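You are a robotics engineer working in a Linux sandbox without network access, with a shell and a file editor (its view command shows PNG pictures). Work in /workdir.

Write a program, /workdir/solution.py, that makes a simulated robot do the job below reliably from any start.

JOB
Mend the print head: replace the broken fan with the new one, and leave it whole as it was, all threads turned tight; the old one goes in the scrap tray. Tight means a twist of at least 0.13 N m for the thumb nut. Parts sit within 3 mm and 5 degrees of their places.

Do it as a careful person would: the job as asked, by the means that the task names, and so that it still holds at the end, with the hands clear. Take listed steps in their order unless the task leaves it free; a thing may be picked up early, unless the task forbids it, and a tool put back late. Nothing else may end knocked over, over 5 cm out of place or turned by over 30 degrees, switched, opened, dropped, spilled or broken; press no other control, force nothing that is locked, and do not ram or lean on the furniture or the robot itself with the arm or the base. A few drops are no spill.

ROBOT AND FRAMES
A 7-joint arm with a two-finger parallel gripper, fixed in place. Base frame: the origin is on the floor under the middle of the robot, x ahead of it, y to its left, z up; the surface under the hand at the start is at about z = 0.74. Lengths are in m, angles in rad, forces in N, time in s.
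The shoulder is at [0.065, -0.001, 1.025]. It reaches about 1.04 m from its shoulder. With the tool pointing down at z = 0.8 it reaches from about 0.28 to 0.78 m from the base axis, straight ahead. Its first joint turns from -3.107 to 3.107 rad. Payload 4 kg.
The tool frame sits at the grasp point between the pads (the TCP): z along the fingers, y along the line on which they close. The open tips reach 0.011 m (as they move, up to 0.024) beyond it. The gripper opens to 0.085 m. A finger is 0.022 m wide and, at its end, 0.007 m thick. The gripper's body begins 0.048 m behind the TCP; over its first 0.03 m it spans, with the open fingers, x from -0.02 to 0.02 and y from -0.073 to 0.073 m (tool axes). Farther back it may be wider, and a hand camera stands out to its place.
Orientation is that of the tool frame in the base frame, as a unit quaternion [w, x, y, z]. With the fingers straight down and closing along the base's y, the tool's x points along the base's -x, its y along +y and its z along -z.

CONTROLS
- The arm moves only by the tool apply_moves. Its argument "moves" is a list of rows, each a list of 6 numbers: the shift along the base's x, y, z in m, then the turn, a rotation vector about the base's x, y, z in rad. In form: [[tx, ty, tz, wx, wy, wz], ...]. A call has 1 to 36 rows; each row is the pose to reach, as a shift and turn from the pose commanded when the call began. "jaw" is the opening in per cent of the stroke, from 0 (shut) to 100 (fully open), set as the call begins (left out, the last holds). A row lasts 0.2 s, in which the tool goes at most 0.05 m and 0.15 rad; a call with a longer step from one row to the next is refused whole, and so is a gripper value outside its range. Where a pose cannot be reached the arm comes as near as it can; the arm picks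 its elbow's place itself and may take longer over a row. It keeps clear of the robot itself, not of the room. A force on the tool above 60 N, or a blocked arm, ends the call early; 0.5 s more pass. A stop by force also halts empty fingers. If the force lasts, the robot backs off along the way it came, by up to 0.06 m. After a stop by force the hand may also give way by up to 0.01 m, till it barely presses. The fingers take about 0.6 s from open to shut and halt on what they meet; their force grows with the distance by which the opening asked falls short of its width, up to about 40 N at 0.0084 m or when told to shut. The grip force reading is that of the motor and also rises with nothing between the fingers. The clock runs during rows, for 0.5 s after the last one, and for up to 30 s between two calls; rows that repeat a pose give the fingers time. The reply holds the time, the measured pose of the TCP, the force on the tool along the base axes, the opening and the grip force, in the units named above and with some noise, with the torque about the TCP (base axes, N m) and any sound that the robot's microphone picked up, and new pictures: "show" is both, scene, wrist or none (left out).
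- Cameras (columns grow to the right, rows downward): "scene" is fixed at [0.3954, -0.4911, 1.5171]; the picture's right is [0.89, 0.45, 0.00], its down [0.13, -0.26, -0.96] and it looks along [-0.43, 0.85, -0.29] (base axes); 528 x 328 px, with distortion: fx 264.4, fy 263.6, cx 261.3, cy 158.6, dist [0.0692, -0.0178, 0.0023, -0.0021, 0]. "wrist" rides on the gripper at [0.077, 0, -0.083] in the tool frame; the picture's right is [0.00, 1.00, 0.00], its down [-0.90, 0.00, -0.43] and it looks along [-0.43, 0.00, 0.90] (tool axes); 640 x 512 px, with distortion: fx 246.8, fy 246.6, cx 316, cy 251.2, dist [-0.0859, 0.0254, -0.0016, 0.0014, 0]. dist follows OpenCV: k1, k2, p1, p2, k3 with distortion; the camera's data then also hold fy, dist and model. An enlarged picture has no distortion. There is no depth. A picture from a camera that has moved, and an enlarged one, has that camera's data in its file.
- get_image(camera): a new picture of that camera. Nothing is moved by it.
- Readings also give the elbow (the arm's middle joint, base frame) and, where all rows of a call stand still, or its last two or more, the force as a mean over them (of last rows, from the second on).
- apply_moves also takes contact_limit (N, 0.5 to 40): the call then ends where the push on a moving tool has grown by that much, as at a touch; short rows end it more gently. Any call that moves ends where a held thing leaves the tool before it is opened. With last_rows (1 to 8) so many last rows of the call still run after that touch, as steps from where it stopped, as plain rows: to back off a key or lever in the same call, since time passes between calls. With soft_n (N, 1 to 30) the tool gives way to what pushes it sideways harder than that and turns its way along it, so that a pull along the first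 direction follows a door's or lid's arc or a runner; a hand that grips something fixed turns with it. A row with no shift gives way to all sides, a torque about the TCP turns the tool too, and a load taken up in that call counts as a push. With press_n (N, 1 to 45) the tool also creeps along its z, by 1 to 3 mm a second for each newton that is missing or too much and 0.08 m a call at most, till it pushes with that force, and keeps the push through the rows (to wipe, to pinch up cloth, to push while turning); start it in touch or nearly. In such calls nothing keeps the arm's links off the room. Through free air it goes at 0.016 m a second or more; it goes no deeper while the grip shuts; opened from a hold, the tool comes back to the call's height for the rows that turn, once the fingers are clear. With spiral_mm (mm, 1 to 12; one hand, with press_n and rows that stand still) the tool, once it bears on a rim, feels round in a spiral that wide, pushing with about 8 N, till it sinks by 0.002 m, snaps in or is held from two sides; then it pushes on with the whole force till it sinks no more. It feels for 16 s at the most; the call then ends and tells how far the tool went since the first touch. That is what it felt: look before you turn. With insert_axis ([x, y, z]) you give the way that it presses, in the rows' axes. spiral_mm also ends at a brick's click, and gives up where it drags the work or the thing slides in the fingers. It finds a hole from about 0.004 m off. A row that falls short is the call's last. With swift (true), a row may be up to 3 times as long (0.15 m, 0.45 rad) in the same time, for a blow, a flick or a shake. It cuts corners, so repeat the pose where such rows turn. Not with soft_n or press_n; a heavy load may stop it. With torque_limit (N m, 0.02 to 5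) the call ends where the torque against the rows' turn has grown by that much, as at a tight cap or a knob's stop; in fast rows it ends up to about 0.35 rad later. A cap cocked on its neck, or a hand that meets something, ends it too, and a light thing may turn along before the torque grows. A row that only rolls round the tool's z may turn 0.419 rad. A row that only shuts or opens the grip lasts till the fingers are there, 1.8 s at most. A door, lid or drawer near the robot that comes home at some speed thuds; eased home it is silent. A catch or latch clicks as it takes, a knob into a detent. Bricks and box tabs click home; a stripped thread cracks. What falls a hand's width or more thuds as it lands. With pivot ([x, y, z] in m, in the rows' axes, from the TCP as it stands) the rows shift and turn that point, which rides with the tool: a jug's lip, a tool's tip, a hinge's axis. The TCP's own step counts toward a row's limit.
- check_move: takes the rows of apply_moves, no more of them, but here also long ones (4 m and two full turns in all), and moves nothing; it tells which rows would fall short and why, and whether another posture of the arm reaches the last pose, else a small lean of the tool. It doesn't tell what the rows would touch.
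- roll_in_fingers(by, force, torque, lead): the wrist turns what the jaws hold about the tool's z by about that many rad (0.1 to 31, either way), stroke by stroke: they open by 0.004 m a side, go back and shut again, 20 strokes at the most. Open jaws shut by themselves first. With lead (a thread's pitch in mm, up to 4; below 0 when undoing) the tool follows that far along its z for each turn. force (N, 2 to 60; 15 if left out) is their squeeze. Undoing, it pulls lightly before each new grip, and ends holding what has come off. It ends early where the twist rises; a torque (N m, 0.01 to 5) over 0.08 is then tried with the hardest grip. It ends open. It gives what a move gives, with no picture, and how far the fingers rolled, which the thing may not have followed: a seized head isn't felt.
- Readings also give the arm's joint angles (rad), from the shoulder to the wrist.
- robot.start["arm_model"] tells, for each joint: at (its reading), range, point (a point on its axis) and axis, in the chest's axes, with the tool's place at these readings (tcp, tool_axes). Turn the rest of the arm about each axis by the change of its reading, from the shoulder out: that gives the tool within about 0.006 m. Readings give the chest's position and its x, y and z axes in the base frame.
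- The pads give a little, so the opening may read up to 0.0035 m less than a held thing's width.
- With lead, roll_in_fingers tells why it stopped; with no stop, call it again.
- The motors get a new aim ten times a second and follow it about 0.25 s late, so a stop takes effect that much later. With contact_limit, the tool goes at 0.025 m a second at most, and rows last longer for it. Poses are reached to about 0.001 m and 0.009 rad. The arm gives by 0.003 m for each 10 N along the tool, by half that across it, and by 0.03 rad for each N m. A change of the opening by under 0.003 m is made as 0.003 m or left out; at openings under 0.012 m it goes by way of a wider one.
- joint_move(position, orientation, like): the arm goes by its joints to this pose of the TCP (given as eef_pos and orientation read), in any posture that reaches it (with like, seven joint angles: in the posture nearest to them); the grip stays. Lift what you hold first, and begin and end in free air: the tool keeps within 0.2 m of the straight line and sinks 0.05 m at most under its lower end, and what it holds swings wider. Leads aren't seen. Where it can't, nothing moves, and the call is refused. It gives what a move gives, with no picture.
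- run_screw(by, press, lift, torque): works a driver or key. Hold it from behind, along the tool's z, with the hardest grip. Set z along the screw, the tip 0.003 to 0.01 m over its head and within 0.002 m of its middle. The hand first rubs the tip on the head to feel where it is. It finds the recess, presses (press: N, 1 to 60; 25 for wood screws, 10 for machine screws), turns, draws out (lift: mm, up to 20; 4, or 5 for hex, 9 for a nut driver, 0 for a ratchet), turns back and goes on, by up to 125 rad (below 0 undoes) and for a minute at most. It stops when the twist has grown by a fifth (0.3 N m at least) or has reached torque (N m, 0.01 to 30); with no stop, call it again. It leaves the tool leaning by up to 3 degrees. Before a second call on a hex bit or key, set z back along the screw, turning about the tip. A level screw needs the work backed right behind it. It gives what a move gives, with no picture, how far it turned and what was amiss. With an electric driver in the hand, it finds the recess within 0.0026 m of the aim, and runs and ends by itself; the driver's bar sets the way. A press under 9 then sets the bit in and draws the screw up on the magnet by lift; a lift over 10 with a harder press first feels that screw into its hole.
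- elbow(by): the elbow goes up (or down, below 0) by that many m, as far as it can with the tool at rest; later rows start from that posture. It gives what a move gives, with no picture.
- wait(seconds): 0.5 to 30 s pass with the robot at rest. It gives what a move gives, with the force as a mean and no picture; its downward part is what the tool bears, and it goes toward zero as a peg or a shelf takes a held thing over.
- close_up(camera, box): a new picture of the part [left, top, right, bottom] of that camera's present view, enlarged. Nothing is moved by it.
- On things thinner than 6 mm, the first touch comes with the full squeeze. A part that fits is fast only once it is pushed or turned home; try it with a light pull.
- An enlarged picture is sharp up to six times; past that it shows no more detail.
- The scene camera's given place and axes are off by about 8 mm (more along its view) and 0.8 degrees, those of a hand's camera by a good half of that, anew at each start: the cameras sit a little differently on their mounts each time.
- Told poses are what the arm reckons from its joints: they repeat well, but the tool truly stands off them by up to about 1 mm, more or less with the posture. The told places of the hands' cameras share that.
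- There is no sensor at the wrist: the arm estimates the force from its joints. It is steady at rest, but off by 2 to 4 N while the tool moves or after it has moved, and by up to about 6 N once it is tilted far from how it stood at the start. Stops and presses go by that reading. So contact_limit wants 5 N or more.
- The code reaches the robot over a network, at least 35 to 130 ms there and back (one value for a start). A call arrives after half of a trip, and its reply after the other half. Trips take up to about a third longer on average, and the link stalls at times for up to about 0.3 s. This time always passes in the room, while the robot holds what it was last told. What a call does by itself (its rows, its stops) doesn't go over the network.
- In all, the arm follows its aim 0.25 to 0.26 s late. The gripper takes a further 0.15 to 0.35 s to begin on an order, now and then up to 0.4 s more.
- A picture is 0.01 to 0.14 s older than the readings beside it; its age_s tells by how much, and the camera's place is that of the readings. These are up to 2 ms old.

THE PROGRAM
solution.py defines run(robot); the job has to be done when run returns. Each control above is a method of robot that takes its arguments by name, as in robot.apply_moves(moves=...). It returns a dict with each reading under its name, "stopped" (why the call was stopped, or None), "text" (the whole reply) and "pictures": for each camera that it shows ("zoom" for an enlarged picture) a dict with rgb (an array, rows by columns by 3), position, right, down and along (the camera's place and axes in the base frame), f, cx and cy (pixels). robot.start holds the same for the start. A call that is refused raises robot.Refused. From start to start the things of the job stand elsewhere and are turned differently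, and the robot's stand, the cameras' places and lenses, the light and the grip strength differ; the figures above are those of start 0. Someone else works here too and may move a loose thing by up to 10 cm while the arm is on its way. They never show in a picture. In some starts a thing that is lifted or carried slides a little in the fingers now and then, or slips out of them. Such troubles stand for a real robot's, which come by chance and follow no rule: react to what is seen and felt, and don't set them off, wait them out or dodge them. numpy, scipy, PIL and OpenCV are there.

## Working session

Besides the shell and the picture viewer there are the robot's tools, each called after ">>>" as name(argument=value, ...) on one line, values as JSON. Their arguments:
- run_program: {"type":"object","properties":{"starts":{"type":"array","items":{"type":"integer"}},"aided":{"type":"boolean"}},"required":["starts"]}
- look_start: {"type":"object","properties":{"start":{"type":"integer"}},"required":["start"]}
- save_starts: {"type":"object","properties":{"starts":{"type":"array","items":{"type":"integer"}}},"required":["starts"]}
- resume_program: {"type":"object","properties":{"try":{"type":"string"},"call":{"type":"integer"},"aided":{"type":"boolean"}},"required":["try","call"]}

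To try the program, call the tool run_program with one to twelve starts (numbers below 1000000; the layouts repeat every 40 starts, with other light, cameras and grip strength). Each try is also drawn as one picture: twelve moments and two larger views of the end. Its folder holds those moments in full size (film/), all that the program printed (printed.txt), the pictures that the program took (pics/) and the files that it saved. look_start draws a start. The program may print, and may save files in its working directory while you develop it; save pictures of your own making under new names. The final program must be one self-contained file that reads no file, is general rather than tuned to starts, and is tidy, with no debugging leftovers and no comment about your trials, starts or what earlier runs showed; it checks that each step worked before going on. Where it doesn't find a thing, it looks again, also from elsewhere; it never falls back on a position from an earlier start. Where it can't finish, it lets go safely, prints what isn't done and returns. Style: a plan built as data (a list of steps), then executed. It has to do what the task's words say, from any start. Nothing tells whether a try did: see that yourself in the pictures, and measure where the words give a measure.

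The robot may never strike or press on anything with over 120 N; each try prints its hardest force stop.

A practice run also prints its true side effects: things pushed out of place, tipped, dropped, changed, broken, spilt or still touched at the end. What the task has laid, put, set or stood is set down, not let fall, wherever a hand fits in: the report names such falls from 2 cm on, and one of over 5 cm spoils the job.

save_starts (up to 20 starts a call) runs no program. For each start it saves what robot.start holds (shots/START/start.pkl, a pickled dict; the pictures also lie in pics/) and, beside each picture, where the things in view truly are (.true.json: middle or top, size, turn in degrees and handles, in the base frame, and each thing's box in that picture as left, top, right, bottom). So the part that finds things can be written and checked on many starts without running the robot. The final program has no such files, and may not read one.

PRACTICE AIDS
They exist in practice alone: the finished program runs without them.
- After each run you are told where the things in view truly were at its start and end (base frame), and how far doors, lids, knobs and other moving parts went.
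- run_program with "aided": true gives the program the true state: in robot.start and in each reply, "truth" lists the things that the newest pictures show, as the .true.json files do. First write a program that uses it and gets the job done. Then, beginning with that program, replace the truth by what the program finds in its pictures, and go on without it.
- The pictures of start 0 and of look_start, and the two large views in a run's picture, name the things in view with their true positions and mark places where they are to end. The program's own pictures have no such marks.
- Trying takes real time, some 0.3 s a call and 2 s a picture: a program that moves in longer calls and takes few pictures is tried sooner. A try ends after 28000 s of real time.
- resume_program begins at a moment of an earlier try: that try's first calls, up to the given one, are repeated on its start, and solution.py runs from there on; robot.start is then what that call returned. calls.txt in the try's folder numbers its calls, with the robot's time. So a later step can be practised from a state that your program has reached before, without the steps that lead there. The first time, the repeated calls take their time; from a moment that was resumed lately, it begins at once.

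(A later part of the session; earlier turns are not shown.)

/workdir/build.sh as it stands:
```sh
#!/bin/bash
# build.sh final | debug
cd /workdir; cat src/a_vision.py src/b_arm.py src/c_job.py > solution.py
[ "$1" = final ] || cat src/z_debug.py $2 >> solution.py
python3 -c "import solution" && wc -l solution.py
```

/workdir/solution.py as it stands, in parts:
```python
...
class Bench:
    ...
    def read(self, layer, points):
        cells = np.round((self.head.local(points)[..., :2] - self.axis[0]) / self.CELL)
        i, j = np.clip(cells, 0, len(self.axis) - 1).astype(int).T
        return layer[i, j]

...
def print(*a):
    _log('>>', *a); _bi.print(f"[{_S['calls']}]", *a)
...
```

```bash
cd /workdir && cat src/b_arm.py
```

```text
# ------------------------------------------------------------------ motion

HOVER = 48 * MM


def pose_at(state):
    """The pose of a state: x, y, z, a yaw, and then a lean about the base's x and y."""
    return Pose(state[:3], rotation([*state[4:], 0]) @ rotation(UP * state[3]))


class Arm:
    """Moves the hand through states and keeps track of the commanded one."""

    def __init__(self, robot):
        self.robot = robot
        self.model = {name: np.array(value) for name, value in robot.start["arm_model"].items()}
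        self.chest = robot.start["chest position"]
        shoulder, elbow, wrist = self.model["point"][[1, 3, 5]]
        self.shoulder = shoulder + self.chest
        self.links = np.linalg.norm([elbow - shoulder, wrist - elbow], axis=1)
        self.span = self.links.sum() - 0.02
        self.length = np.linalg.norm(self.model["tcp"] - wrist)
        self.adopt(robot.start)

    @property
    def hand(self):
        w, x, y, z = self.reading["orientation"]
        tool = Rotation.from_quat([x, y, z, w]).as_matrix()
        return Pose(self.reading["eef_pos"], tool * [-1, 1, -1])

    @property
    def width(self):
        return self.reading["grip_width"]

    @property
    def joints(self):
        return self.reading["joint angles"]

    def adopt(self, reading):
        """Takes the measured pose of a reading for the commanded one."""
        self.reading = reading
        hand = self.hand
        self.aim = self.state(hand, self.easy_yaw(hand.p) + self.joints[6])

    def easy_yaw(self, point):
        """The hand's yaw at which the last joint is in the middle of its range."""
        x, y, _ = point - self.shoulder
        return np.arctan2(y, x) - np.pi

    def state(self, pose, yaw_near=None):
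        lean = np.cross(UP, pose.R[:, 2]) / np.sinc(pose.tilt / np.pi)
        yaw_near = self.easy_yaw(pose.p) if yaw_near is None else yaw_near
        return np.r_[pose.p, nearest(pose.turned(-lean, pose.p).yaw, yaw_near), lean[:2]]

    def posture(self, pose):
        """For a pose with the elbow up: the arm's stretch; whether the wrist is well off its
        stops and off the straight position, in which it would flip; the last joint's angle."""
        wrist = pose(UP * self.length)
        (upper, fore), stretch = self.links, np.linalg.norm(wrist - self.shoulder)
        sag = np.arccos(min((fore ** 2 + stretch ** 2 - upper ** 2) / (2 * fore * stretch), 1))
        slope = np.arccos((self.shoulder - wrist)[2] / stretch)
        R = Pose.of(yaw=self.easy_yaw(wrist), pitch=slope - sag).R.T @ pose.R
        supple = abs(np.arctan2(R[1, 2], -R[0, 2])) < 2.0 and np.cos(2.0) < R[2, 2] < np.cos(0.22)
        return stretch, supple, np.arctan2(-R[2, 1], R[2, 0])

    def reaches(self, pose):
        """Whether the hand gets to a pose and can back off from it."""
        for place in (pose, pose.backed(HOVER)):
            stretch, supple, twist = self.posture(place)
            turn = self.state(place)[3] - self.easy_yaw(place.p)
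            if not (0.34 < stretch < self.span and supple
                    and abs(nearest(twist, turn)) < 2.6 and abs(turn) < 2.9):
                return False
        return True

    def eased(self, state):
        """A state with no more of its lean than the wrist can follow."""
        for share in np.linspace(1, 0, 21):
            result = np.r_[state[:4], state[4:] * share]
            if self.posture(pose_at(result))[1]:
                break
        return result

    def leaned(self, pose, pivot):
        """The pose, leaned about a point toward the robot as far as the arm's reach needs."""
        axis = np.cross(pose.p - self.shoulder, UP)
        for angle in np.arange(0, 0.8, 0.02):
            result = pose.turned(axis / np.linalg.norm(axis) * angle, pivot)
            if self.posture(result)[0] < self.span:
                return result
        raise Trouble("a place is out of reach")

    def send(self, states, opening=None, **options):
        """Runs one row for each state. Returns why the call was stopped, or None."""
        origin = pose_at(self.aim)
        rows = []
        for pose in map(pose_at, states):
            turn = Rotation.from_matrix(pose.R @ origin.R.T).as_rotvec()
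            rows.append(np.r_[pose.p - origin.p, turn].round(6).tolist())
        if opening is not None:
            options["jaw"] = min(100.0, opening / 0.085 * 100)
        self.reading = self.robot.apply_moves(moves=rows, **options)
        self.aim = np.array(states[-1])
        if self.reading["stopped"]:
            self.adopt(self.reading)
        return self.reading["stopped"]

    def move(self, states, opening=None, **options):
        """Runs rows that nothing should hinder. Returns how far off the last the hand is."""
        stopped = self.send(states, opening, **options)
        error = self.state(self.hand, self.aim[3]) - self.aim
        if stopped or np.linalg.norm(error[:3]) > 8 * MM or abs(error[3:]).max() > 0.08:
            self.adopt(self.reading)
            raise Trouble(stopped or "the arm fell short")
        return error

    def fly(self, waypoints, step=0.04, **options):
        """Goes through free air from state to state, then trims the commanded one."""
        states, last = [], self.aim
        for goal in waypoints:
            change = goal - last
            turn = abs(change[3]) + np.linalg.norm(change[4:])
            rows = max(np.linalg.norm(change[:3]) / step, turn / 0.14)
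            if rows > 1e-3:
                states += list(np.linspace(last, goal, int(np.ceil(rows)) + 1)[1:])
                last = goal
        states.append(last)
        calls = int(np.ceil(max(len(states) / 36, np.ptp(states, axis=0)[3:].sum() / 2.4)))
        for part in np.array_split(states, calls):
            error = self.move(part, **options)
        self.aim = self.aim + error * (0.8 if np.linalg.norm(error[:3]) > 1.2 * MM else 0.4)

    def shift(self, vector):
        self.fly([self.aim + np.r_[vector, 0, 0, 0]], step=0.015)

    def settle(self, pose):
        """Goes to a nearby pose as exactly as the joints allow."""
        for _ in range(4):
            self.fly([self.state(pose, self.aim[3])], step=0.005, contact_limit=12)
            if apart(self.hand.p, pose.p) < 0.4 * MM and abs(self.hand.p[2] - pose.p[2]) < 0.8 * MM:
                break

    def feel(self, shift, force, step=0.004):
        """Moves slowly until the shift is made or something resists. Tells if it did."""
        start, length = self.aim, np.linalg.norm(shift)
        way = np.r_[shift, 0, 0, 0] / length
        states = np.linspace(start, start + way * length, int(np.ceil(length / step)) + 1)
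        stopped = self.send([*states[1:], states[-1]], contact_limit=force) or ""
        if "left the tool" in stopped:
            raise Trouble(stopped)
        gone = (self.hand.p - start[:3]) @ way[:3]
        lagging = not stopped and gone < length - 2.5 * MM
        if lagging:
            stopped = self.send([start + way * gone], contact_limit=force) or ""
        if "row's line" in stopped:
            self.aim = start + way * gone
        return lagging or bool(stopped)

    def jaw(self, opening):
        self.send([self.aim] * 2, opening)

    def tug(self):
        """Pulls a little at what the fingers grip. Tells if it stayed where it was."""
        start, height = self.aim, self.hand.p[2]
        self.move([np.r_[start[:2], height + 2.2 * MM, start[3:]]] * 2)
        risen = self.hand.p[2] - height
        self.move([start])
        return risen < 0.8 * MM

    def feel_for_hole(self):
        self.adopt(self.robot.apply_moves(moves=[[0] * 6] * 3, press_n=6, spiral_mm=3))

    def keep_elbow_up(self):
        if abs(self.joints[2]) > 0.45:
            self.adopt(self.robot.elbow(by=0.4))

    def swing(self, joints):
        """Goes by the joints to a nearby posture."""
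        model = self.model
        tool = Pose(model["tcp"], model["tool_axes"].T)
        for k in reversed(range(len(joints))):
            tool = tool.turned(model["axis"][k] * (joints[k] - model["at"][k]), model["point"][k])
        x, y, z, w = Rotation.from_matrix(tool.R).as_quat().tolist()
        self.adopt(self.robot.joint_move(position=(tool.p + self.chest).tolist(),
                                         orientation=[w, x, y, z], like=joints.tolist()))

    def ready_bearing(self):
        """The bearing nearest to the hand's at which the arm is clear of the mast at its left."""
        return min(self.easy_yaw(self.hand.p) + np.pi, 1.0)

    def unfold(self):
        """Brings the arm, which has to be in free air, into its working posture."""
        ready = np.array([self.ready_bearing(), 0.3, 0, 1.4, 0, 1.4, 0])
        for hops in (1, 15):
            with suppress(self.robot.Refused):
                for joints in np.linspace(self.joints, ready, hops + 1)[1:]:
                    self.swing(joints)
            if abs(self.joints - ready).max() < 0.3:
                return
        raise Trouble("the arm does not get into its working posture")

    def unflip(self):
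        """If the wrist has flipped over, turns it back in free air."""
        if self.joints[5] < 0:
            above = np.r_[self.shoulder[:2], BENCH_HEIGHT + 0.33]
            free = above + 0.45 * direction(self.ready_bearing())
            self.fly([self.aim + [0, 0, 0.1, 0, 0, 0]])
            self.fly([np.r_[free, self.aim[3] - self.joints[6] / 2, 0, 0]])
            self.unfold()


class Eye:
    """The wrist camera with the correction of its mount."""

    def __init__(self, robot, arm):
        self.robot, self.arm = robot, arm
        self.mount = np.zeros(6)
        self.first = View(robot.start["pictures"]["wrist"], self.mount, [])
        self.first_hand = arm.hand

    def view(self, picture, blockers):
        hand = (self.arm.hand, hand_boxes(self.arm.width))
        return View(picture, self.mount, [hand, *blockers])

    def wide(self, blockers=()):
        return self.view(self.robot.get_image(camera="wrist")["pictures"]["wrist"], blockers)

    def zoom(self, point, radius, blockers=()):
        """An enlarged picture of what lies within a radius of a point."""
        as_at_first = self.first_hand(self.arm.hand.local(point))
        size = self.first.size
        half = size / 2 * np.clip(2.2 * radius * self.first.scale(as_at_first) / size[1], 0.17, 1)
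        middle = np.clip(self.first.project(as_at_first), half, size - half)
        box = [int(edge) for edge in np.r_[middle - half, middle + half]]
        return self.view(self.robot.close_up(camera="wrist", box=box)["pictures"]["zoom"], blockers)

    def calibrate(self, sightings, head):
        """Fits the mount and the head's pose to pairs (told camera, head as the camera saw it)."""
        marks = np.array([[20, 20, 70], [-20, -20, 70], [0, 0, 20]]) * MM
        level = Pose.of(*head.p[:2], BENCH_HEIGHT, head.yaw)
        doubts = np.array([6, 6, 6, 12, 12, 12, 50, 50, 2, 2, 2, 100])

        def misses(x):
            truth = level.nudged(x[6:] * MM)(marks)
            return np.array([(told.nudged(x[:6] * MM) * seen)(marks) - truth
                             for told, seen in sightings]).ravel() / MM

        x = least_squares(lambda x: np.r_[misses(x) / 0.4, x / doubts], np.zeros(12)).x
        self.mount = x[:6] * MM
        return level.nudged(x[6:] * MM), abs(misses(x)).max() * MM


class Bench:
    """A plan of the bench round the head, made from wide pictures.

    Its layers tell how far a place is from anything but bare mat (room), from the mat's
    rim (inland), and from what may stand beside or behind the mat (headway).
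    """

    CELL = 0.004

    def __init__(self, head, views, shoulder):
        self.head = head
        self.axis = spread(0.7, self.CELL)
        local = grid(self.axis, self.axis)
        self.points = head(local)
        off_board = np.max(abs(local - HEAD.centre)[:, :2] - [0.075, 0.083], axis=1)
        border = (off_board > 0.02) & (off_board < 0.05)
        self.mat = np.median(np.vstack([
            view.colours(view.project(self.points[border & view.sees(self.points)]))
            for view in views]), axis=0)
        bare = np.any([view.shows(self.points, self.mat) for view in views], axis=0)
        square = (len(self.axis), -1)
        labels, _ = ndimage.label(ndimage.median_filter(bare.reshape(square), 3))
        counts = np.bincount(labels.ravel()[border], minlength=2)
        self.bare = labels == counts[1:].argmax() + 1
        land = ndimage.binary_fill_holes(self.bare | (off_board < 0.03).reshape(square))
        toward_robot = head.local(shoulder)[:2] / apart(shoulder, head.p)
        airy = np.any([ndimage.shift(land, k * toward_robot, order=0) for k in range(0, 100, 4)], 0)
        self.room, self.inland, self.headway = (self.depth(m) for m in (self.bare, land, airy))

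    def depth(self, region):
        """How far each cell lies inside a region; negative outside it."""
        return (ndimage.distance_transform_edt(region)
                - ndimage.distance_transform_edt(~region)) * self.CELL

    def read(self, layer, points):
        cells = np.round((self.head.local(points)[..., :2] - self.axis[0]) / self.CELL)
        i, j = np.clip(cells, 0, len(self.axis) - 1).astype(int).T
        return layer[i, j]

    def carries(self, point, radius):
        """Whether a thing of a radius at a point is on the bench."""
        return (self.read(self.inland, point) > 0
                or self.read(self.bare, ring(point, 1.8 * radius)).mean() > 0.4)

    def adjoins(self, view, point, radius):
        """Whether a thing of a radius at a point is on a plain surface next to the bench."""
        border = ring(point, 1.8 * radius)
        return (self.read(self.inland, point) > -0.2
                and view.shows(border, view.usual_colour(border)).mean() > 0.8)

    def annex(self, view, point, radius):
        """Notes that the hand has headway over the plain surface round a thing."""
        distance = apart(self.points, point)
        plain = view.shows(self.points, view.usual_colour(ring(point, 1.8 * radius)))
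        patch = (distance < 1.8 * radius) | (plain & (distance < 0.15))
        airy = (self.headway > 0) | patch.reshape(self.headway.shape)
        self.headway = self.depth(ndimage.binary_closing(airy, iterations=3))

    def halves(self):
        """The middles of the two halves of the bare mat, the one with the head first."""
        points = self.points[self.bare.ravel()]
        order = np.argsort(apart(points, self.head.p))
        return [np.median(half, axis=0) for half in np.array_split(points[order], 2)]
```

```bash
cd /workdir && sed -n 1,470p src/c_job.py
```

```text
# --------------------------------------------------------------- the parts

STUD_TOP = 70.7 * MM
THREAD_START = 67.3 * MM
STROKE = np.radians(80)
STROKE_LEAD = 0.8 * MM * STROKE / (2 * np.pi)
NUT_RIDGES = 10
JAW_SLACK = 8 * MM
SAG = 14 * MM
PITCHES = np.arange(-8, 15) / 10
SURE = 0.6

# A way to grip a part: the frame between the pads, with y along their closing; the width there;
# points of the face that a pad bears on; how far the fingertips go past the frame; the level in
# the part that they stay over, if any; and whether the part can go on the studs when gripped so.
Hold = namedtuple("Hold", "frame width face bite flange proper")
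Grasp = namedtuple("Grasp", "hand hold")


def holds(height, size, bite, turns, flange=None, roll=0.0, proper=True):
    length, width, depth = np.array(size) * MM
    face = grid(np.linspace(-0.5, 0.5, 11) * length, [0], np.linspace(-0.5, 0.5, 3) * depth)
    return [Hold(Pose.of(0, 0, height * MM, turn, 0, roll), width, face, bite * MM,
                 flange and flange * MM, proper) for turn in turns]


SIDES = QUARTER * np.arange(4)
NUT_HOLDS = [*holds(8.5, (0, 19.4, 9), 6.5, np.arange(24) * np.pi / 12),
             *holds(6.5, (9, 13, 9), 6.5, [0], roll=QUARTER, proper=False),
             *holds(6.5, (9, 13, 9), 6.5, [0], roll=-QUARTER, proper=False)]
GUARD_HOLDS = [*holds(10.3, (0, 14.5, 11), 5, SIDES + QUARTER / 2, flange=5.3),
               *holds(2, (44, 50.8, 0), 6, SIDES, proper=False)]
FAN_HOLDS = holds(7.5, (44, 50, 11), 5.5, SIDES)
# Ways to shift a grasp, across the fingers and upward, where its usual place is cramped.
LEEWAYS = grid([0, -5 * MM, 5 * MM], [0], [0, 3 * MM, 6 * MM])
NUT_OPENING = NUT_HOLDS[0].width + JAW_SLACK


class Part:
    """A loose thing: how it is gripped, where it belongs, and where it was last seen.

    turn is the hand's yaw to the head while it takes the part off or puts it on.
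    """

    def __init__(self, name, shape, boxes, ways=(), turn=0.0, seat=(0, 0, 0)):
        self.name, self.shape, self.boxes, self.holds, self.turn = name, shape, boxes, ways, turn
        self.seat = Pose.of(*np.array(seat) * MM)
        self.corners = np.vstack([piece.corners for piece in shape.pieces])
        self.pose, self.missing, self.tumbled = None, True, False
        self.balks = 0

    def place(self, pose):
        self.pose, self.missing = pose, False
        self.tumbled = pose.tilt > 0.15

    def lose(self, pose):
        self.pose, self.missing, self.tumbled = pose, True, True

    def bottom(self, pose):
        return pose(self.corners)[:, 2].min()


class Scene:
    """What is known of the bench, the head and the loose parts."""

    def __init__(self):
        self.head = self.bench = None
        self.held = self.hold = self.grip = None
        self.parts = {part.name: part for part in (
            Part("front nut", NUT, NUT_BOXES, NUT_HOLDS, QUARTER, (-20, -20, 63)),
            Part("rear nut", NUT, NUT_BOXES, NUT_HOLDS, QUARTER, (20, 20, 63)),
            Part("guard", GUARD, GUARD_BOXES, GUARD_HOLDS, QUARTER / 2, (0, 0, 59)),
            Part("broken fan", OLD_FAN, FAN_BOXES, FAN_HOLDS, QUARTER, (0, 0, 44)),
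            Part("new fan", NEW_FAN, FAN_BOXES, FAN_HOLDS, QUARTER, (0, 0, 44)),
            Part("scrap tray", TRAY, TRAY_BOXES))}
        self.tray = self.parts["scrap tray"]

    def seat(self, part):
        return self.head * part.seat

    def lift(self, part):
        """How high a part stands over its seat."""
        return part.pose.p[2] - self.seat(part).p[2]

    def on_studs(self, part):
        return (part is not self.held and not part.missing and not part.tumbled
                and apart(part.pose.p, self.seat(part).p) < 3 * MM)

    def seated(self, part):
        return self.on_studs(part) and -3 * MM < self.lift(part) < 1.5 * MM

    def in_tray(self, part):
        if part is self.held or part.missing or self.tray.missing:
            return False
        corners = self.tray.pose.local(part.pose(part.corners))
        return (abs(corners) < np.array([62, 52, 30]) * MM).all()

    def others(self, part):
        return [other for other in self.parts.values()
                if other not in (part, self.held) and not other.missing]

    def solids(self, part=None):
        """Everything on the bench but a part, as poses with boxes."""
        loose = [(other.pose, other.boxes) for other in self.others(part)]
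        return [(self.head, HEAD_BOXES), *loose]

    def headroom(self, points):
        """How far points have to rise to pass safely over everything."""
        skyline = np.full(len(points), self.head.p[2] + 33 * MM)
        for pose, boxes in self.solids():
            for corners in pose(box_points(boxes, 2)).reshape(-1, 8, 3):
                middle = corners.mean(0)
                aside = apart(points, middle) - apart(corners, middle).max() - 10 * MM
                skyline = np.maximum(skyline, corners[:, 2].max() + 10 * MM - aside.clip(0))
        return max(0.0, (skyline - points[:, 2]).max())

    def clearance(self, points, part, floor):
        """How near points come to anything but a part that rises over a floor."""
        distances = [self.bench.read(self.bench.headway, points) + 0.4 * (points[:, 2] - floor)]
        for pose, boxes in self.solids(part):
            tall = pose(box_points(boxes, 2))[:, 2].reshape(-1, 8).max(1) > floor + 2 * MM
            distances += list(gaps(boxes[tall], pose.local(points)))
        return np.min(distances)

    def rests(self, part, pose):
        """Whether a part at a pose would neither hang in the air nor be sunk in something."""
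        def gap(points):
            return min(points[:, 2].min() - self.head.p[2], *(
                gaps(boxes, other.local(points)).min() for other, boxes in self.solids(part)))

        return gap(pose(box_points(part.boxes))) < 4 * MM and gap(pose(part.corners)) > -4 * MM

    def landing(self, part, eye, point):
        """The first place on the line of sight to a point at which a part could rest."""
        line = np.linspace(point, eye, 300)
        feet = line - UP * part.shape.centre[2]
        solid = np.any([gaps(boxes, pose.local(feet)).min(0) < 0
                        for pose, boxes in self.solids(part)], axis=0)
        return line[np.flatnonzero(solid).max(initial=0)]

    def twin_in_line(self, part, eye, point):
        """Whether a part's twin is on the line of sight to a point."""
        sight = (point - eye) / np.linalg.norm(point - eye)
        twins = [np.linalg.norm(np.cross(other.pose(other.shape.centre) - eye, sight))
                 for other in self.others(part) if other.boxes is part.boxes]
        return any(offset < 0.8 * part.shape.radius for offset in twins)

    def off_head(self, part, point):
        """Whether the head leaves room for a part to stand on the bench at a point."""
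        return gaps(HEAD_BOXES, self.head.local([point])).min() > 0.5 * part.shape.radius

    def on_bench(self, part):
        return self.bench.carries(part.pose(part.shape.centre), part.shape.radius)

    def free_spot(self, part, elbow_room, shoulder, reach):
        """The bare place within reach that is nearest to the head and has room round a part."""
        bench = self.bench
        points, room = bench.points[bench.bare.ravel()], bench.room[bench.bare]
        for other in self.others(part):
            room = np.minimum(room, apart(points, other.pose.p) - 1.2 * other.shape.radius)
        lack = (part.shape.radius + elbow_room - room).clip(0)
        exposure = (0.09 - bench.inland[bench.bare]).clip(0)
        stretch = (apart(points, shoulder) - reach).clip(0)
        return points[np.argmin(apart(points, self.head.p) + 20 * (lack + stretch) + 3 * exposure)]


class Lookout(Scene):
    """Moves the hand over the bench and finds the things on it."""

    def __init__(self, robot):
        super().__init__()
        self.robot = robot
        self.arm = Arm(robot)
        self.eye = Eye(robot, self.arm)
        self.jaw_offsets = [0.0]

    def work_yaw(self, turn, period=np.pi):
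        """The easiest yaw of the hand that stands at that turn to the head."""
        return nearest(self.head.yaw + turn, self.arm.easy_yaw(self.head.p), period)

    def bulk(self, opening=None):
        """Points of the hand, and of what it holds as low as it may sag, in the hand's frame."""
        points = [hand_points(self.arm.width), hand_points(opening or self.arm.width)]
        if self.held:
            points.append(self.grip(box_points(self.held.boxes)) - UP * SAG)
        return np.vstack(points)

    def travel(self, goal, opening=None):
        """Goes to a pose by a way that clears the head and whatever lies on the bench."""
        self.arm.unflip()
        self.arm.keep_elbow_up()
        start, end = self.arm.aim, self.arm.state(goal)
        count = max(apart(start[:3], end[:3]) / 0.024, abs(end - start)[3:].max() / 0.25)
        way = np.array([self.arm.eased(state) for state in np.linspace(start, end, 2 + int(count))])
        if self.head:
            bulk = self.bulk(opening)
            way[:, 2] += [self.headroom(pose_at(state)(bulk)) for state in way]
        self.arm.fly([*way, end], step=0.035 if self.held else 0.045, opening=opening)
        self.check_hold()

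    def look_at(self, point, height, yaw=None, ahead=0.04, pitch=0.0):
        """Goes to where the camera has a point in plain view."""
        yaw = self.arm.easy_yaw(point) if yaw is None else yaw
        pose = self.arm.leaned(Pose.of(*point, yaw, pitch) * Pose.of(ahead, 0, height), point)
        opening = None if self.held else 0.085
        if self.head:
            pose = pose.raised(self.headroom(pose(self.bulk(opening))))
        self.travel(pose, opening)

    def load(self):
        """The held part as something that blocks the camera's sight."""
        if not self.held:
            return []
        return [(self.arm.hand * self.grip, self.held.boxes + np.tile([-5 * MM, 5 * MM], 3))]

    def check_hold(self):
        if self.held and self.arm.width < self.hold.width / 3:
            raise Trouble(f"the {self.held.name} slipped out of the fingers")

    # ---- the head and the bench

    def sight_head(self, guess, slack):
        """The head's pose in an enlarged picture, or None, and that picture."""
        blockers = [(guess, HEAD_BOXES[2:]), (guess, STACK_BOXES)]
        view = self.eye.zoom(guess(HEAD.centre), HEAD.radius, blockers)
        turns = [guess.turned(UP * angle, guess.p) for angle in spread(3 * slack, 0.03)]
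        start = seek(view, HEAD, turns, flat_grid(slack, search_step(HEAD) / 2))
        match = fit([view], HEAD, start, STANDING)
        return (match.pose if match.share > SURE else None), view

    def find_head(self):
        """Sweeps the bench, keeping out from under the mast at the robot's left."""
        foot = np.r_[self.arm.shoulder[:2], BENCH_HEIGHT]
        points = [foot + reach * direction(bearing) for reach in (0.52, 0.6)
                  for bearing in (1.0, 0.5, 0.0, -0.5, -1.0)]
        for point in sorted(points, key=lambda point: apart(point, self.arm.hand.p)):
            self.look_at(point, 0.34)
            view = self.eye.wide()
            ground = np.median(view.image, axis=(0, 1))
            places = blobs(view, HEAD, BENCH_HEIGHT + HEAD.centre[2], ground)
            for guess in candidates(view, HEAD, places[:12])[:3]:
                self.head, _ = self.sight_head(guess, 0.012)
                if self.head:
                    self.look_at(self.head.p, 0.34)
                    self.bench = Bench(self.head, [view, self.eye.wide()], self.arm.shoulder)
                    return
        raise Failure("the print head is not to be found")

    def measure_head(self):
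        """Looks at the head from all round, which tells its pose and the camera's mount."""
        sightings = []
        for turn, height, ahead, pitch in ((0, 0.18, 0.03, 0), (1.5, 0.13, 0.03, 0),
                                           (0.8, 0.12, 0.05, 0), (0, 0.13, 0.02, 0.3),
                                           (-0.8, 0.12, 0.05, 0), (-1.5, 0.14, 0.04, -0.2)):
            for part in self.parts.values():
                if part.holds and part.name != "new fan":
                    part.place(self.seat(part))
            self.look_at(self.head.p, height, self.work_yaw(0, QUARTER) + turn, ahead, pitch)
            pose, view = self.sight_head(self.head, 0.014 if len(sightings) < 2 else 0.007)
            if pose:
                sightings.append((view.told, view.camera.inverse() * pose))
                self.head, error = self.eye.calibrate(sightings, pose)
        if len(sightings) < 5 or error > 1.2 * MM:
            raise Trouble("the views of the head do not agree")

    def map_bench(self, wanted=()):
        views = []
        for middle in self.bench.halves():
            self.look_at(middle, 0.3)
            views.append(self.eye.wide(self.load()))
            for part in wanted:
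                if part.missing:
                    self.spot_upright(part, views[-1])
        self.bench = Bench(self.head, views, self.arm.shoulder)

    def survey(self, *names):
        wanted = [self.parts[name] for name in names]
        self.map_bench(wanted)
        for part in wanted:
            self.find(part)

    # ---- parts whose place is roughly known

    def measure(self, part, guess, slack):
        """A part's pose near a guess from an enlarged picture, or None if it isn't there."""
        shape = part.shape
        centre = guess(shape.centre)
        blockers = self.load() + (self.solids(part) if part.tumbled else [])
        view = self.eye.zoom(centre, 1.3 * shape.radius + slack + 8 * MM, blockers)
        angles = headings(shape) - headings(shape)[len(headings(shape)) // 2]
        turns = [guess.turned(UP * angle, centre) for angle in angles]
        found = seek(view, shape, turns, flat_grid(slack, search_step(shape) / 2))
        match = best_fit(view, shape, [(1.0, guess), (0.9, found)], LYING)
        return match.pose if match.share > SURE else None

    def measure_on_studs(self, part):
        """The pose of a part that is on the studs, at whatever height, or None if it isn't."""
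        shape = part.shape
        guess = Pose.of(*self.seat(part).p[:2], part.pose.p[2], part.pose.yaw)
        view = self.eye.zoom(guess(shape.centre), 1.3 * shape.radius + 12 * MM)
        start = seek(view, shape, [guess], grid([0], [0], spread(6 * MM, MM)))
        match = fit([view], shape, start, SEATED if shape.symmetry else THREADED)
        return match.pose.upright() if match.share > SURE and match.pose.tilt < 0.1 else None

    def confirm(self, part, slack=9 * MM):
        """Measures a part afresh from where the hand is. Tells if it is still there."""
        mounted = self.on_studs(part)
        pose = self.measure_on_studs(part) if mounted else self.measure(part, part.pose, slack)
        if pose:
            part.place(pose)
        elif mounted:
            part.lose(part.pose)
        else:
            part.missing = True
        return not part.missing

    def measure_grip(self):
        """Measures how the held part sits in the fingers. Tells if it could be made out."""
        shape, hand = self.held.shape, self.arm.hand
        guess, tips = hand * self.grip, hand([0, 0, -0.018])
        view = self.eye.zoom(guess(shape.centre) - UP * 3 * MM, 1.3 * shape.radius + 12 * MM)
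        swings = spread(0.3, 0.06) if shape.symmetry else [0.0]
        spins = spread(0.12, 0.12) if shape is GUARD else [0.0]
        poses = [guess.turned(guess.R[:, 2] * spin, guess.p).turned(hand.R[:, 1] * swing, tips)
                 for swing in swings for spin in spins]
        starts = [(1.0, guess)]
        for trust, slack in ((0.95, 0.0), (0.8, 6 * MM)):
            shifts = grid(spread(slack, 1.5 * MM), [0], np.arange(-12, 8) * MM) @ hand.R.T
            starts.append((trust, seek(view, shape, poses, shifts)))
        match = best_fit(view, shape, starts, HELD, hand.R)
        if match.share > SURE:
            self.grip = hand.inverse() * match.pose
            self.jaw_offsets.append(self.grip(shape.centre)[1])
        return match.share > SURE

    # ---- parts whose place is not known

    def places(self, part, view):
        """Places of a wide picture at which a part may be: on the bench, and next to it."""
        shape, eye, inside, outside = part.shape, view.camera.p, [], []
        for place in blobs(view, shape, self.head.p[2] + shape.centre[2], self.bench.mat):
            place = self.landing(part, eye, place) if part.tumbled else place
            if self.twin_in_line(part, eye, place):
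                continue
            if self.bench.carries(place, shape.radius):
                inside.append(place)
            elif self.bench.adjoins(view, place, shape.radius):
                outside.append(place)
        return inside[:24], outside[:2]

    def spot_upright(self, part, view):
        places = [place for place in self.places(part, view)[0] if self.off_head(part, place)]
        for guess in candidates(view, part.shape, places)[:3]:
            pose = self.measure(part, guess, 6 * MM)
            if pose and self.off_head(part, pose.p):
                part.place(pose)
                return

    def spot_tumbled(self, part, view):
        """Looks into the likeliest places. The hand leaves the bench only for a clear match."""
        shape, (inside, outside), glimpses = part.shape, self.places(part, view), []
        likely = [pose(shape.centre) for pose in candidates(view, shape, inside)[:3]]
        likely += [place for place in inside[:5]
                   if all(apart(place, other) > 0.3 * shape.radius for other in likely)]
        for places, needed in ((likely, 0.5), (outside, 0.8)):
            for place in places:
                close = self.eye.zoom(place, 1.5 * shape.radius + 15 * MM, self.solids(part))
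                matches = glimpse(close, shape, place)
                if matches[0].share > needed:
                    glimpses.append((close, matches))
        for close, matches in sorted(glimpses, key=lambda entry: -entry[1][0].merit)[:3]:
            if part.missing:
                self.examine(part, close, [match.pose for match in matches])
        if not part.missing and not self.on_bench(part):
            self.bench.annex(view, part.pose(shape.centre), shape.radius)

    def examine(self, part, view, poses):
        """Tells from further views in which of the poses, and how high, a part lies."""
        def credit(match):
            resting = 1 if self.rests(part, match.pose) else 0.6
            return match.merit * resting + 4 * (match.pose.tilt < 0.1)

        shape, views = part.shape, [view]
        centre = poses[0](shape.centre)
        for turn in (-1.3, 1.3):
            self.look_at(centre, 0.08, self.arm.easy_yaw(centre) + turn, ahead=0)
            views.append(self.eye.zoom(centre, 1.5 * shape.radius + 15 * MM, self.solids(part)))
        match = max(triangulate(views, shape, poses), key=credit)
        if 0.45 < match.share < 0.8:
            match = max([match, *rummage(views, shape, match.pose(shape.centre))], key=credit)
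        centre = match.pose(shape.centre)
        if (match.share > SURE and match.merit > 0.38 * usual_samples(shape)
                and not self.twin_in_line(part, centre + UP, centre)):
            part.place(settled(match.pose, shape, self.head.p[2]))

    def lookouts(self, part):
        """Where to look for a part (point, height, turn), starting at its last place."""
        if part.pose is not None:
            for height, turn in ((0.22, 0), (0.17, 1.2)):
                yield np.r_[part.pose.p[:2], self.head.p[2]], height, turn
        for turn in (0, -1.2, 1.2):
            for middle in self.bench.halves():
                yield middle, 0.26, turn
            yield self.head.p, 0.17, turn

    def find(self, part):
        """Searches the bench for a part if it is missing."""
        for point, height, turn in self.lookouts(part):
            if not part.missing:
                return
            self.look_at(point, height, self.arm.easy_yaw(point) + turn)
            view = self.eye.wide(self.load())
            if part.tumbled:
                self.spot_tumbled(part, view)
            else:
                self.spot_upright(part, view)
                part.tumbled = part.missing and part is not self.tray
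        if part.missing:
            raise Failure(f"the {part.name} is not to be found")


class Handler(Lookout):
    """Picks parts up, however they lie, and sets them down."""

    def __init__(self, robot):
        super().__init__(robot)
        self.shunned = []

    def gripping(self, pose, hold, pitch=0.0):
        """The hand's pose for a hold on a part, with the fingers closing level or nearly so."""
        frame = pose * hold.frame
        roll = np.arcsin(np.clip(frame.R[2, 1], -1, 1))
        offset = Pose.of(0, -np.median(self.jaw_offsets), tip_depth(hold.width) - hold.bite)
        return Pose.of(*frame.p, frame.yaw, 0, roll) * Pose.of(pitch=pitch) * offset

    def drawbacks(self, part, hand, points, floor):
        """What speaks against a pose of the open hand at a part, apart from the pitch."""
        room = self.clearance(hand(points), part, floor)
        detour = abs(nearest(hand.yaw - self.work_yaw(part.turn), 0))
        failures = sum(apart(hand.p, old.p) < 0.015 and np.trace(hand.R.T @ old.R) > 2.8
                       for old in self.shunned)
        return (np.interp(room / MM, [-4, 0, 1.5, 4, 15], [20, 6, 1.2, 0.3, 0])
                + 0.03 * detour + 1.5 * failures)

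    def grasps(self, part):
        """The feasible grasps of a lying part, each with the cost of setting the part upright."""
        pose, floor = part.pose, part.bottom(part.pose)
        for hold in part.holds:
            square = self.gripping(pose, hold)
            if abs(square.R[2, 1]) > 0.45:
                continue
            ahead, aside, up = pose.R[:, 2] @ square.R
            lean = np.arctan2(ahead, up)
            points = hand_points(hold.width + JAW_SLACK)
            for pitch in (*PITCHES, np.clip(lean, PITCHES[0], PITCHES[-1])):
                hand = start = self.gripping(pose, hold, pitch)
                if hold.flange:
                    sunk = hold.flange - pose.local(hand(points))[:, 2].min()
                    hand = hand.shifted(pose.R[:, 2] * max(sunk, 0))
                hand = hand.raised(max(floor + 2 * MM - hand(points)[:, 2].min(), 0))
                shallow = np.linalg.norm(hand.p - start.p)
                outcomes = (lean - pitch + PITCHES + np.pi) % (2 * np.pi) - np.pi
                left = np.hypot(abs(outcomes).min(), aside)
                regrip = not hold.proper or abs(lean - pitch) + abs(aside) > 0.1
                cost = 0.5 * regrip + 2 * left + 0.2 * abs(pitch) + abs(square.R[2, 1])
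                for leeway in LEEWAYS if self.arm.reaches(hand) else ():
                    moved = hand.shifted(direction(hand.yaw) * leeway[0] + UP * leeway[2])
                    x, _, z = moved.local((pose * hold.frame)(hold.face)).T
```

```bash
cd /workdir && sed -n 471,910p src/c_job.py
```

```text
                    if ((abs(x) < 8 * MM) & (z + tip_depth(hold.width) > 3.5 * MM)).any():
                        yield cost + 40 * (shallow + 2 * abs(leeway).sum()), Grasp(moved, hold)

    def best_grasp(self, part):
        if self.on_studs(part):
            yaw = self.work_yaw(part.turn)
            hold = part.holds[0]
            pose = Pose.of(*part.pose.p, yaw - hold.frame.yaw)
            if part.shape.symmetry:
                pose = Pose.of(*pose.p, nearest(part.pose.yaw, pose.yaw, QUARTER))
            return Grasp(self.gripping(pose, hold), hold)
        best, least = None, 20.0
        for cost, grasp in sorted(self.grasps(part), key=lambda entry: entry[0]):
            if cost < least:
                points = hand_points(grasp.hold.width + JAW_SLACK)
                cost += self.drawbacks(part, grasp.hand, points, part.bottom(part.pose))
            if cost < least:
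                best, least = grasp, cost
        if best is None:
            raise Failure(f"the fingers cannot get at the {part.name}")
        return best

    def approach(self, part):
        """Brings the open hand over a part and measures it from there. Returns the grasp."""
        for _ in range(5):
            self.find(part)
            planned, hold = self.best_grasp(part)
            self.travel(planned.backed(HOVER), hold.width + JAW_SLACK)
            grip = part.pose.inverse() * planned
            if self.confirm(part):
                hand = part.pose * grip
                if apart(hand.p, planned.p) < 4 * MM and np.trace(hand.R.T @ planned.R) > 2.97:
                    return Grasp(hand, hold)
        raise Trouble(f"the {part.name} is not where it was seen")

    def straddle(self, part, hand):
        """Lowers the open fingers round a part."""
        self.shunned.append(hand)
        self.arm.settle(hand.backed(0.02))
        touched = self.arm.feel(-hand.R[:, 2] * 0.02, 8, step=0.005)
        if touched and hand.local(self.arm.hand.p)[2] > 2.5 * MM:
            if part.tumbled:
                part.lose(part.pose)
            raise Trouble(f"the fingers met something on the way to the {part.name}")
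        self.shunned.pop()

    def pick_up(self, part):
        hand, hold = self.approach(part)
        if part.shape is NUT and self.on_studs(part):
            self.unscrew(part)
            return
        height = 0.01 + (STUD_TOP - self.head.local(part.pose.p)[2] if self.on_studs(part) else 0)
        self.straddle(part, hand)
        self.arm.jaw(0)
        for _ in range(2):
            # Closing centres the part but may wedge it askew; it rights itself as the jaws ease.
            self.arm.jaw(self.arm.width + 4 * MM)
            self.arm.jaw(0)
            if self.arm.width < hold.width + 0.8 * MM:
                break
        self.held, self.hold, self.grip = part, hold, self.arm.hand.inverse() * part.pose
        if abs(self.arm.width - hold.width) > 3 * MM or self.arm.feel(UP * max(height, 0.01), 20):
            self.shunned.append(hand)
            self.let_go(part.pose)
            part.lose(part.pose)
            raise Trouble(f"the {part.name} did not come up in the fingers")
        self.check_hold()

    def well_held(self):
        """Whether the held part is gripped the way it has to be for the studs."""
        ridden_up = self.grip.p[2] + tip_depth(self.hold.width) > 2 * MM
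        return self.hold.proper and self.grip.tilt < 0.12 and not ridden_up

    def take(self, part):
        """Gets a part squarely into the hand, setting it down and gripping it anew as needed."""
        for _ in range(5):
            if self.held is not part:
                self.pick_up(part)
            if self.well_held():
                return
            self.park()
        raise Trouble(f"the {part.name} does not come upright")

    def let_go(self, pose):
        """Opens the fingers and draws them off the held part, which is at the pose."""
        part, self.held = self.held, None
        if pose.tilt < (0.5 if part.shape.symmetry else 0.2):
            part.place(Pose.of(*pose(part.shape.centre)[:2], part.bottom(pose), pose.yaw))
        else:
            part.lose(pose)
        self.arm.jaw(max(self.arm.width, self.hold.width) + JAW_SLACK)
        self.arm.shift(self.arm.hand.R[:, 2] * HOVER)

    def putting(self, point):
        """The hand's pose that brings the held part down on a point as upright as can be."""
        part, best, least = self.held, None, np.inf
        points = hand_points(self.hold.width + JAW_SLACK)
        level = np.clip(-np.arctan2(self.grip.R[0, 2], self.grip.R[2, 2]), PITCHES[0], PITCHES[-1])
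        for pitch in (level, *PITCHES):
            for turn in spread(2.1, 0.3):
                hand = Pose.of(yaw=self.work_yaw(part.turn) + turn, pitch=pitch)
                pose = hand * self.grip
                lowest = min(part.bottom(pose), hand(points)[:, 2].min() - MM)
                hand = hand.shifted(point - [*pose(part.shape.centre)[:2], lowest])
                cost = 2 * pose.tilt + 0.1 * abs(pitch) + 40 * (part.bottom(pose) - lowest)
                if cost < least and self.arm.reaches(hand):
                    cost += self.drawbacks(part, hand, points, point[2])
                    if cost < least:
                        best, least = hand, cost
        if best is None:
            raise Failure(f"the place for the {part.name} is out of reach")
        return best

    def lower(self, hand, height):
        """Lowers the hand from a height over a pose until it bears. Returns how high it stayed."""
        if not self.arm.feel(-UP * (height + 4 * MM), 6, step=0.003):
            self.arm.feel(-UP * 5 * MM, 6, step=0.002)
        self.check_hold()
        return self.arm.hand.p[2] - hand.p[2]

    def set_down(self, point):
        self.measure_grip()
        hand = self.putting(point)
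        self.travel(hand.raised(0.02))
        stayed = self.lower(hand, 0.02)
        if stayed > 0.013:
            self.shunned.append(hand)
            raise Trouble(f"something is in the way of the {self.held.name}")
        # The squeeze is eased first: a part that has ridden up between the pads slides down them.
        self.arm.jaw(self.arm.width)
        pose = hand * self.grip
        self.let_go(pose.raised(point[2] - self.held.bottom(pose)))

    def park(self):
        """Sets the held part down on a bare place of the mat."""
        part = self.held
        for _ in range(3):
            point = self.free_spot(part, 0.032 if self.well_held() else 0.06,
                                   self.arm.shoulder, self.arm.span - 0.03)
            self.travel(self.putting(point).raised(0.055))
            view = self.eye.wide(self.load())
            patch = flat_grid(part.shape.radius + 0.01, 3 * MM)
            patch = point + patch[apart(patch, 0) < patch.max()]
            if (view.sees(patch) & ~view.shows(patch, self.bench.mat)).mean() < 0.06:
                break
            self.map_bench()
        self.set_down(point)
        if not part.missing:
            self.confirm(part)

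    def over_studs(self, part, height, yaw):
        """Lowers the held part toward a height on the studs until it bears on something.

        Returns how high over that it stayed.
        """
        seat = self.seat(part)
        drop = STUD_TOP + 6 * MM - height
        pose = Pose.of(*seat.p[:2], self.head.p[2] + height, yaw + self.grip.yaw)
        if part.shape.symmetry:
            pose = Pose.of(*pose.p, nearest(seat.yaw, pose.yaw, QUARTER))
        self.travel((pose * self.grip.inverse()).raised(drop + 8 * MM))
        if not self.measure_grip() or not self.well_held():
            self.park()
            raise Trouble(f"the {part.name} has shifted in the fingers")
        hand = pose * self.grip.inverse()
        self.arm.settle(hand.raised(drop))
        return hand, self.lower(hand, drop)

    # ---- the threads

    def around(self, nut, yaw, lift):
        """The hand's state with the fingers round a nut that is so far up its stud."""
        pose = Pose.of(*self.seat(nut).raised(lift).p, yaw)
        return self.arm.state(self.gripping(pose, nut.holds[0]))

    def stroke_yaws(self):
        """The ends of the stroke in which the fingers clear the guard's knob."""
        middle = self.work_yaw(QUARTER / 2)
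        return middle - STROKE / 2, middle + STROKE / 2

    def stroke(self, nut, yaw, lifts, shut, pull=0.0):
        """Shuts or opens the jaws, then turns the hand about a stud to a yaw."""
        yaws = np.linspace(self.arm.aim[3], yaw, 7)
        states = [self.around(nut, *row) for row in zip(yaws, np.linspace(*lifts, 7))]
        if np.linalg.norm((self.arm.aim - states[0])[:3]) < 0.3 * MM:
            del states[0]
        if pull:
            states.append(states[-1] + [0, 0, pull, 0, 0, 0])
        self.arm.move([self.arm.aim, *states], 0 if shut else NUT_OPENING)

    def engage(self, nut, yaw):
        """Puts the open fingers round a nut that was just measured on its stud."""
        lift = max(self.lift(nut), 0.0)
        hand = pose_at(self.around(nut, yaw, lift))
        self.travel(hand.raised(0.02), NUT_OPENING)
        self.straddle(nut, hand)
        return lift

    def unscrew(self, nut):
        """Turns a nut off its stud and lifts it.

        A nut that is free would tumble off if the jaws opened, so each stroke ends
        with a light pull, and near the end of the thread with a try at lifting it.
        """
        low, high = self.stroke_yaws()
        lift = self.engage(nut, low)
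        for _ in range(40):
            height = self.arm.hand.p[2]
            lifts = lift, max(lift, min(lift + STROKE_LEAD, 5.4 * MM))
            self.stroke(nut, high, lifts, shut=True, pull=2 * MM)
            lift = lifts[1]
            loose = lift > 3.8 * MM or self.arm.hand.p[2] - height > 1.3 * MM
            if loose and not self.arm.feel(UP * 0.012, 12):
                self.held, self.hold = nut, nut.holds[0]
                self.grip = self.gripping(Pose.of(), self.hold).inverse()
                self.check_hold()
                return
            self.stroke(nut, low, (lift, lift), shut=False)
        raise Trouble(f"the {nut.name} does not come off")

    def start_thread(self, nut):
        """Sets the held nut on its stud so that the thread holds it."""
        _, stayed = self.over_studs(nut, THREAD_START, self.stroke_yaws()[1])
        if stayed > 0.8 * MM or nut.balks:
            self.arm.feel_for_hole()
        start, stud = pose_at(self.arm.aim), self.seat(nut).p
        turns = [start.turned(-UP * angle, stud) for angle in np.linspace(0, STROKE, 12)]
        self.arm.move([self.arm.state(pose.raised(-0.8 * MM)) for pose in turns])
        self.check_hold()
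        if apart(start(self.grip.p), stud) > 4 * MM or not self.arm.tug():
            nut.balks += 1
            raise Trouble(f"the {nut.name} does not catch the thread")
        self.let_go(self.seat(nut).raised(THREAD_START - nut.seat.p[2]))

    def run_down(self, nut):
        """Turns a nut down its stud until it is about to meet the guard."""
        low, high = self.stroke_yaws()
        lift = self.engage(nut, high)
        for _ in range(int(min(lift, 5 * MM) / STROKE_LEAD)):
            self.stroke(nut, low, (lift, lift - STROKE_LEAD), shut=True)
            lift -= STROKE_LEAD
            self.stroke(nut, high, (lift, lift), shut=False)
        self.arm.shift(UP * HOVER)
        nut.place(self.seat(nut).raised(lift))

    def wrench(self, nut):
        """One slow tightening stroke. Tells if the nut stood still all through it.

        The pads then ride over its ridges, which forces the jaws apart at even
        intervals and takes a twist well over the one asked for.
        """
        low, high = self.stroke_yaws()
        yaws, widths = np.linspace(high, low, 13), []
        self.arm.move([self.around(nut, high, 0)] * 2, 0)
        for yaw in yaws:
            self.arm.move([self.around(nut, yaw, 0)])
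            if abs(self.arm.width - nut.holds[0].width) > 3 * MM:
                raise Trouble(f"the fingers missed the {nut.name}")
            widths.append(self.arm.width)
        self.stroke(nut, high, (0, 0), shut=False)
        waves = np.c_[np.ones(len(yaws)), np.cos(NUT_RIDGES * yaws), np.sin(NUT_RIDGES * yaws)]
        ripple = waves @ np.linalg.lstsq(waves, widths, rcond=None)[0]
        return np.ptp(ripple) > 0.5 * MM and np.std(widths - ripple) < 0.6 * np.std(ripple)


# ----------------------------------------------------------------- the job

class Job(Handler):
    """The steps of the plan. Each goes on from whatever state the parts are in."""

    def get_ready(self):
        self.arm.unfold()

    def put_aside(self, name):
        part = self.parts[name]
        for _ in range(4):
            if self.held is not part:
                self.find(part)
                flat = not part.tumbled and part.pose.p[2] < self.head.p[2] + 2 * MM
                if flat and self.on_bench(part):
                    return
                self.pick_up(part)
            self.park()
        raise Trouble(f"the {part.name} does not come to lie flat")

    def scrap(self, name):
        fan, tray = self.parts[name], self.tray
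        if self.held is not fan:
            self.find(fan)
        if not self.in_tray(fan):
            self.take(fan)
            for _ in range(4):
                self.find(tray)
                self.travel(self.putting(tray.pose([0, 0, 4 * MM])).raised(0.075))
                if self.confirm(tray, 0.018):
                    self.set_down(tray.pose([0, 0, 4 * MM]))
                    break
        self.check_scrap(fan)

    def check_scrap(self, fan):
        self.look_at(self.tray.pose.p, 0.11, ahead=0)
        if not self.confirm(self.tray, 0.018):
            self.find(self.tray)
        if self.held is fan or fan.missing or not self.confirm(fan) or not self.in_tray(fan):
            raise Trouble(f"the {fan.name} is not seen in the scrap tray")

    def mount(self, name):
        part = self.parts[name]
        if self.held is not part:
            self.find(part)
        if not self.seated(part):
            self.take(part)
            hand, stayed = self.over_studs(part, part.seat.p[2], self.work_yaw(part.turn))
            length = STUD_TOP - part.seat.p[2]
            if stayed > 0.6 * length:
                self.arm.feel_for_hole()
                stayed = self.lower(hand, self.arm.hand.p[2] - hand.p[2])
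            if stayed > 0.6 * length:
                raise Trouble(f"the {part.name} does not go on the studs")
            self.let_go((hand * self.grip).upright())
        else:
            self.approach(part)
        if not self.confirm(part) or not self.seated(part):
            raise Trouble(f"the {part.name} does not sit flat on the head")

    def screw_on(self, name):
        nut = self.parts[name]
        if self.held is nut and nut.balks % 3 == 2:
            # A nut that keeps balking is set down and looked over: it may be the wrong way up.
            self.park()
            nut.lose(nut.pose)
        if self.held is not nut:
            self.find(nut)
        if not self.on_studs(nut):
            self.take(nut)
            self.start_thread(nut)
        self.approach(nut)
        while self.on_studs(nut) and self.lift(nut) > 1.5 * MM:
            before = self.lift(nut)
            self.run_down(nut)
            self.approach(nut)
            if self.on_studs(nut) and self.lift(nut) > max(before - 1.5 * MM, 1.5 * MM):
                self.unscrew(nut)
        if not self.on_studs(nut):
            raise Trouble(f"the {nut.name} did not run down its stud")

    def tighten(self, name):
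        nut = self.parts[name]
        self.screw_on(name)
        self.engage(nut, self.stroke_yaws()[1])
        if not any(self.wrench(nut) for _ in range(16)):
            raise Trouble(f"the {nut.name} does not get tight")
        self.arm.shift(UP * HOVER)

    def inspect(self, *names):
        self.look_at(self.seat(self.parts["guard"]).p, 0.07, self.work_yaw(-QUARTER / 2), ahead=0)
        for part in (self.parts[name] for name in names):
            if not self.confirm(part) or not self.seated(part):
                raise Failure(f"the {part.name} is not seen in its place")

    def withdraw(self):
        self.look_at(self.head.p, 0.22, ahead=0.08)

    def recover(self):
        """Notes a lost part and draws the hand clear, leaving behind what sticks on the studs."""
        if self.held and self.arm.width < self.hold.width / 3:
            self.held.lose(self.arm.hand * self.grip)
            self.held = None
        elif not self.held and self.arm.reading["finger_force"] > 5:
            self.arm.jaw(self.arm.width + JAW_SLACK)
        if self.arm.feel(self.arm.hand.R[:, 2] * 0.02, 15) and self.held:
            pose = self.arm.hand * self.grip
            if apart(pose.p, self.seat(self.held).p) < 3 * MM:
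                self.let_go(pose)

    def give_up(self):
        """Sets down what the hand holds and takes the hand away."""
        self.recover()
        if self.held:
            self.park()
        if self.head:
            self.withdraw()


Step = namedtuple("Step", "what action arguments")

PLAN = [
    Step("bring the arm into its working posture", Job.get_ready, ()),
    Step("find the print head", Job.find_head, ()),
    Step("measure the print head", Job.measure_head, ()),
    Step("find the scrap tray and the new fan", Job.survey, ("scrap tray", "new fan")),
    Step("take off the front thumb nut", Job.put_aside, ("front nut",)),
    Step("take off the rear thumb nut", Job.put_aside, ("rear nut",)),
    Step("take off the fan guard", Job.put_aside, ("guard",)),
    Step("put the broken fan in the scrap tray", Job.scrap, ("broken fan",)),
    Step("put the new fan on the studs", Job.mount, ("new fan",)),
    Step("put the fan guard back", Job.mount, ("guard",)),
    Step("screw on the front thumb nut", Job.screw_on, ("front nut",)),
    Step("screw on the rear thumb nut", Job.screw_on, ("rear nut",)),
    Step("tighten the front thumb nut", Job.tighten, ("front nut",)),
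    Step("tighten the rear thumb nut", Job.tighten, ("rear nut",)),
    Step("check that the broken fan is in the tray", Job.scrap, ("broken fan",)),
    Step("check the print head", Job.inspect, ("front nut", "rear nut")),
    Step("take the hand away", Job.withdraw, ()),
]
ATTEMPTS = 10


def perform(job, step):
    for attempt in range(ATTEMPTS):
        try:
            if attempt:
                job.recover()
            return step.action(job, *step.arguments)
        except (Trouble, job.robot.Refused) as trouble:
            print(f"{step.what}: {trouble}")
    raise Failure("every attempt failed")


def run(robot):
    job = Job(robot)
    for index, step in enumerate(PLAN):
        try:
            perform(job, step)
        except Failure as failure:
            print(f"Stopped: {failure}.")
            print("Not done: " + "; ".join(left.what for left in PLAN[index:]) + ".")
            try:
                job.give_up()
            except (Trouble, Failure, robot.Refused) as trouble:
                print(f"The hand could not be cleared: {trouble}.")
            return
    print("The print head is mended.")
```

```bash
cd /workdir && ./build.sh final && python3 - <<'E'
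import ast,re,collections
s=open('solution.py').read()
t=ast.parse(s)
names=set()
for n in ast.walk(t):
    if isinstance(n,(ast.FunctionDef,ast.ClassDef)): names.add(n.name)
    elif isinstance(n,ast.Name) and isinstance(n.ctx,ast.Store): names.add(n.id)
    elif isinstance(n,ast.Attribute) and isinstance(n.ctx,ast.Store): names.add(n.attr)
    elif isinstance(n,ast.arg): names.add(n.arg)
    elif isinstance(n,ast.alias): names.add(n.asname or n.name)
used=collections.Counter()
for n in ast.walk(t):
    if isinstance(n,ast.Name) and isinstance(n.ctx,ast.Load): used[n.id]+=1
    elif isinstance(n,ast.Attribute) and isinstance(n.ctx,ast.Load): used[n.attr]+=1
print('never loaded:',[n for n in names if not used[n]])
# per function unused locals / args
for f in ast.walk(t):
    if isinstance(f,ast.FunctionDef):
        st={n.id for n in ast.walk(f) if isinstance(n,ast.Name) and isinstance(n.ctx,ast.Store)}|{a.arg for a in f.args.args}
        ld={n.id for n in ast.walk(f) if isinstance(n,ast.Name) and isinstance(n.ctx,ast.Load)}
        u=st-ld-{'_','self'}
        if u: print(f.name,u)
print(max(map(len,s.splitlines())), 'truth' in s, re.findall(r'.*open\(.*',s))
E
grep -n "truth" solution.py; ./build.sh debug
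```

```text
1749 solution.py
never loaded: ['_', '__mul__', 'run', '__call__']
100 True []
775:            truth = level.nudged(x[6:] * MM)(marks)
776:            return np.array([(told.nudged(x[:6] * MM) * seen)(marks) - truth
1848 solution.py
```

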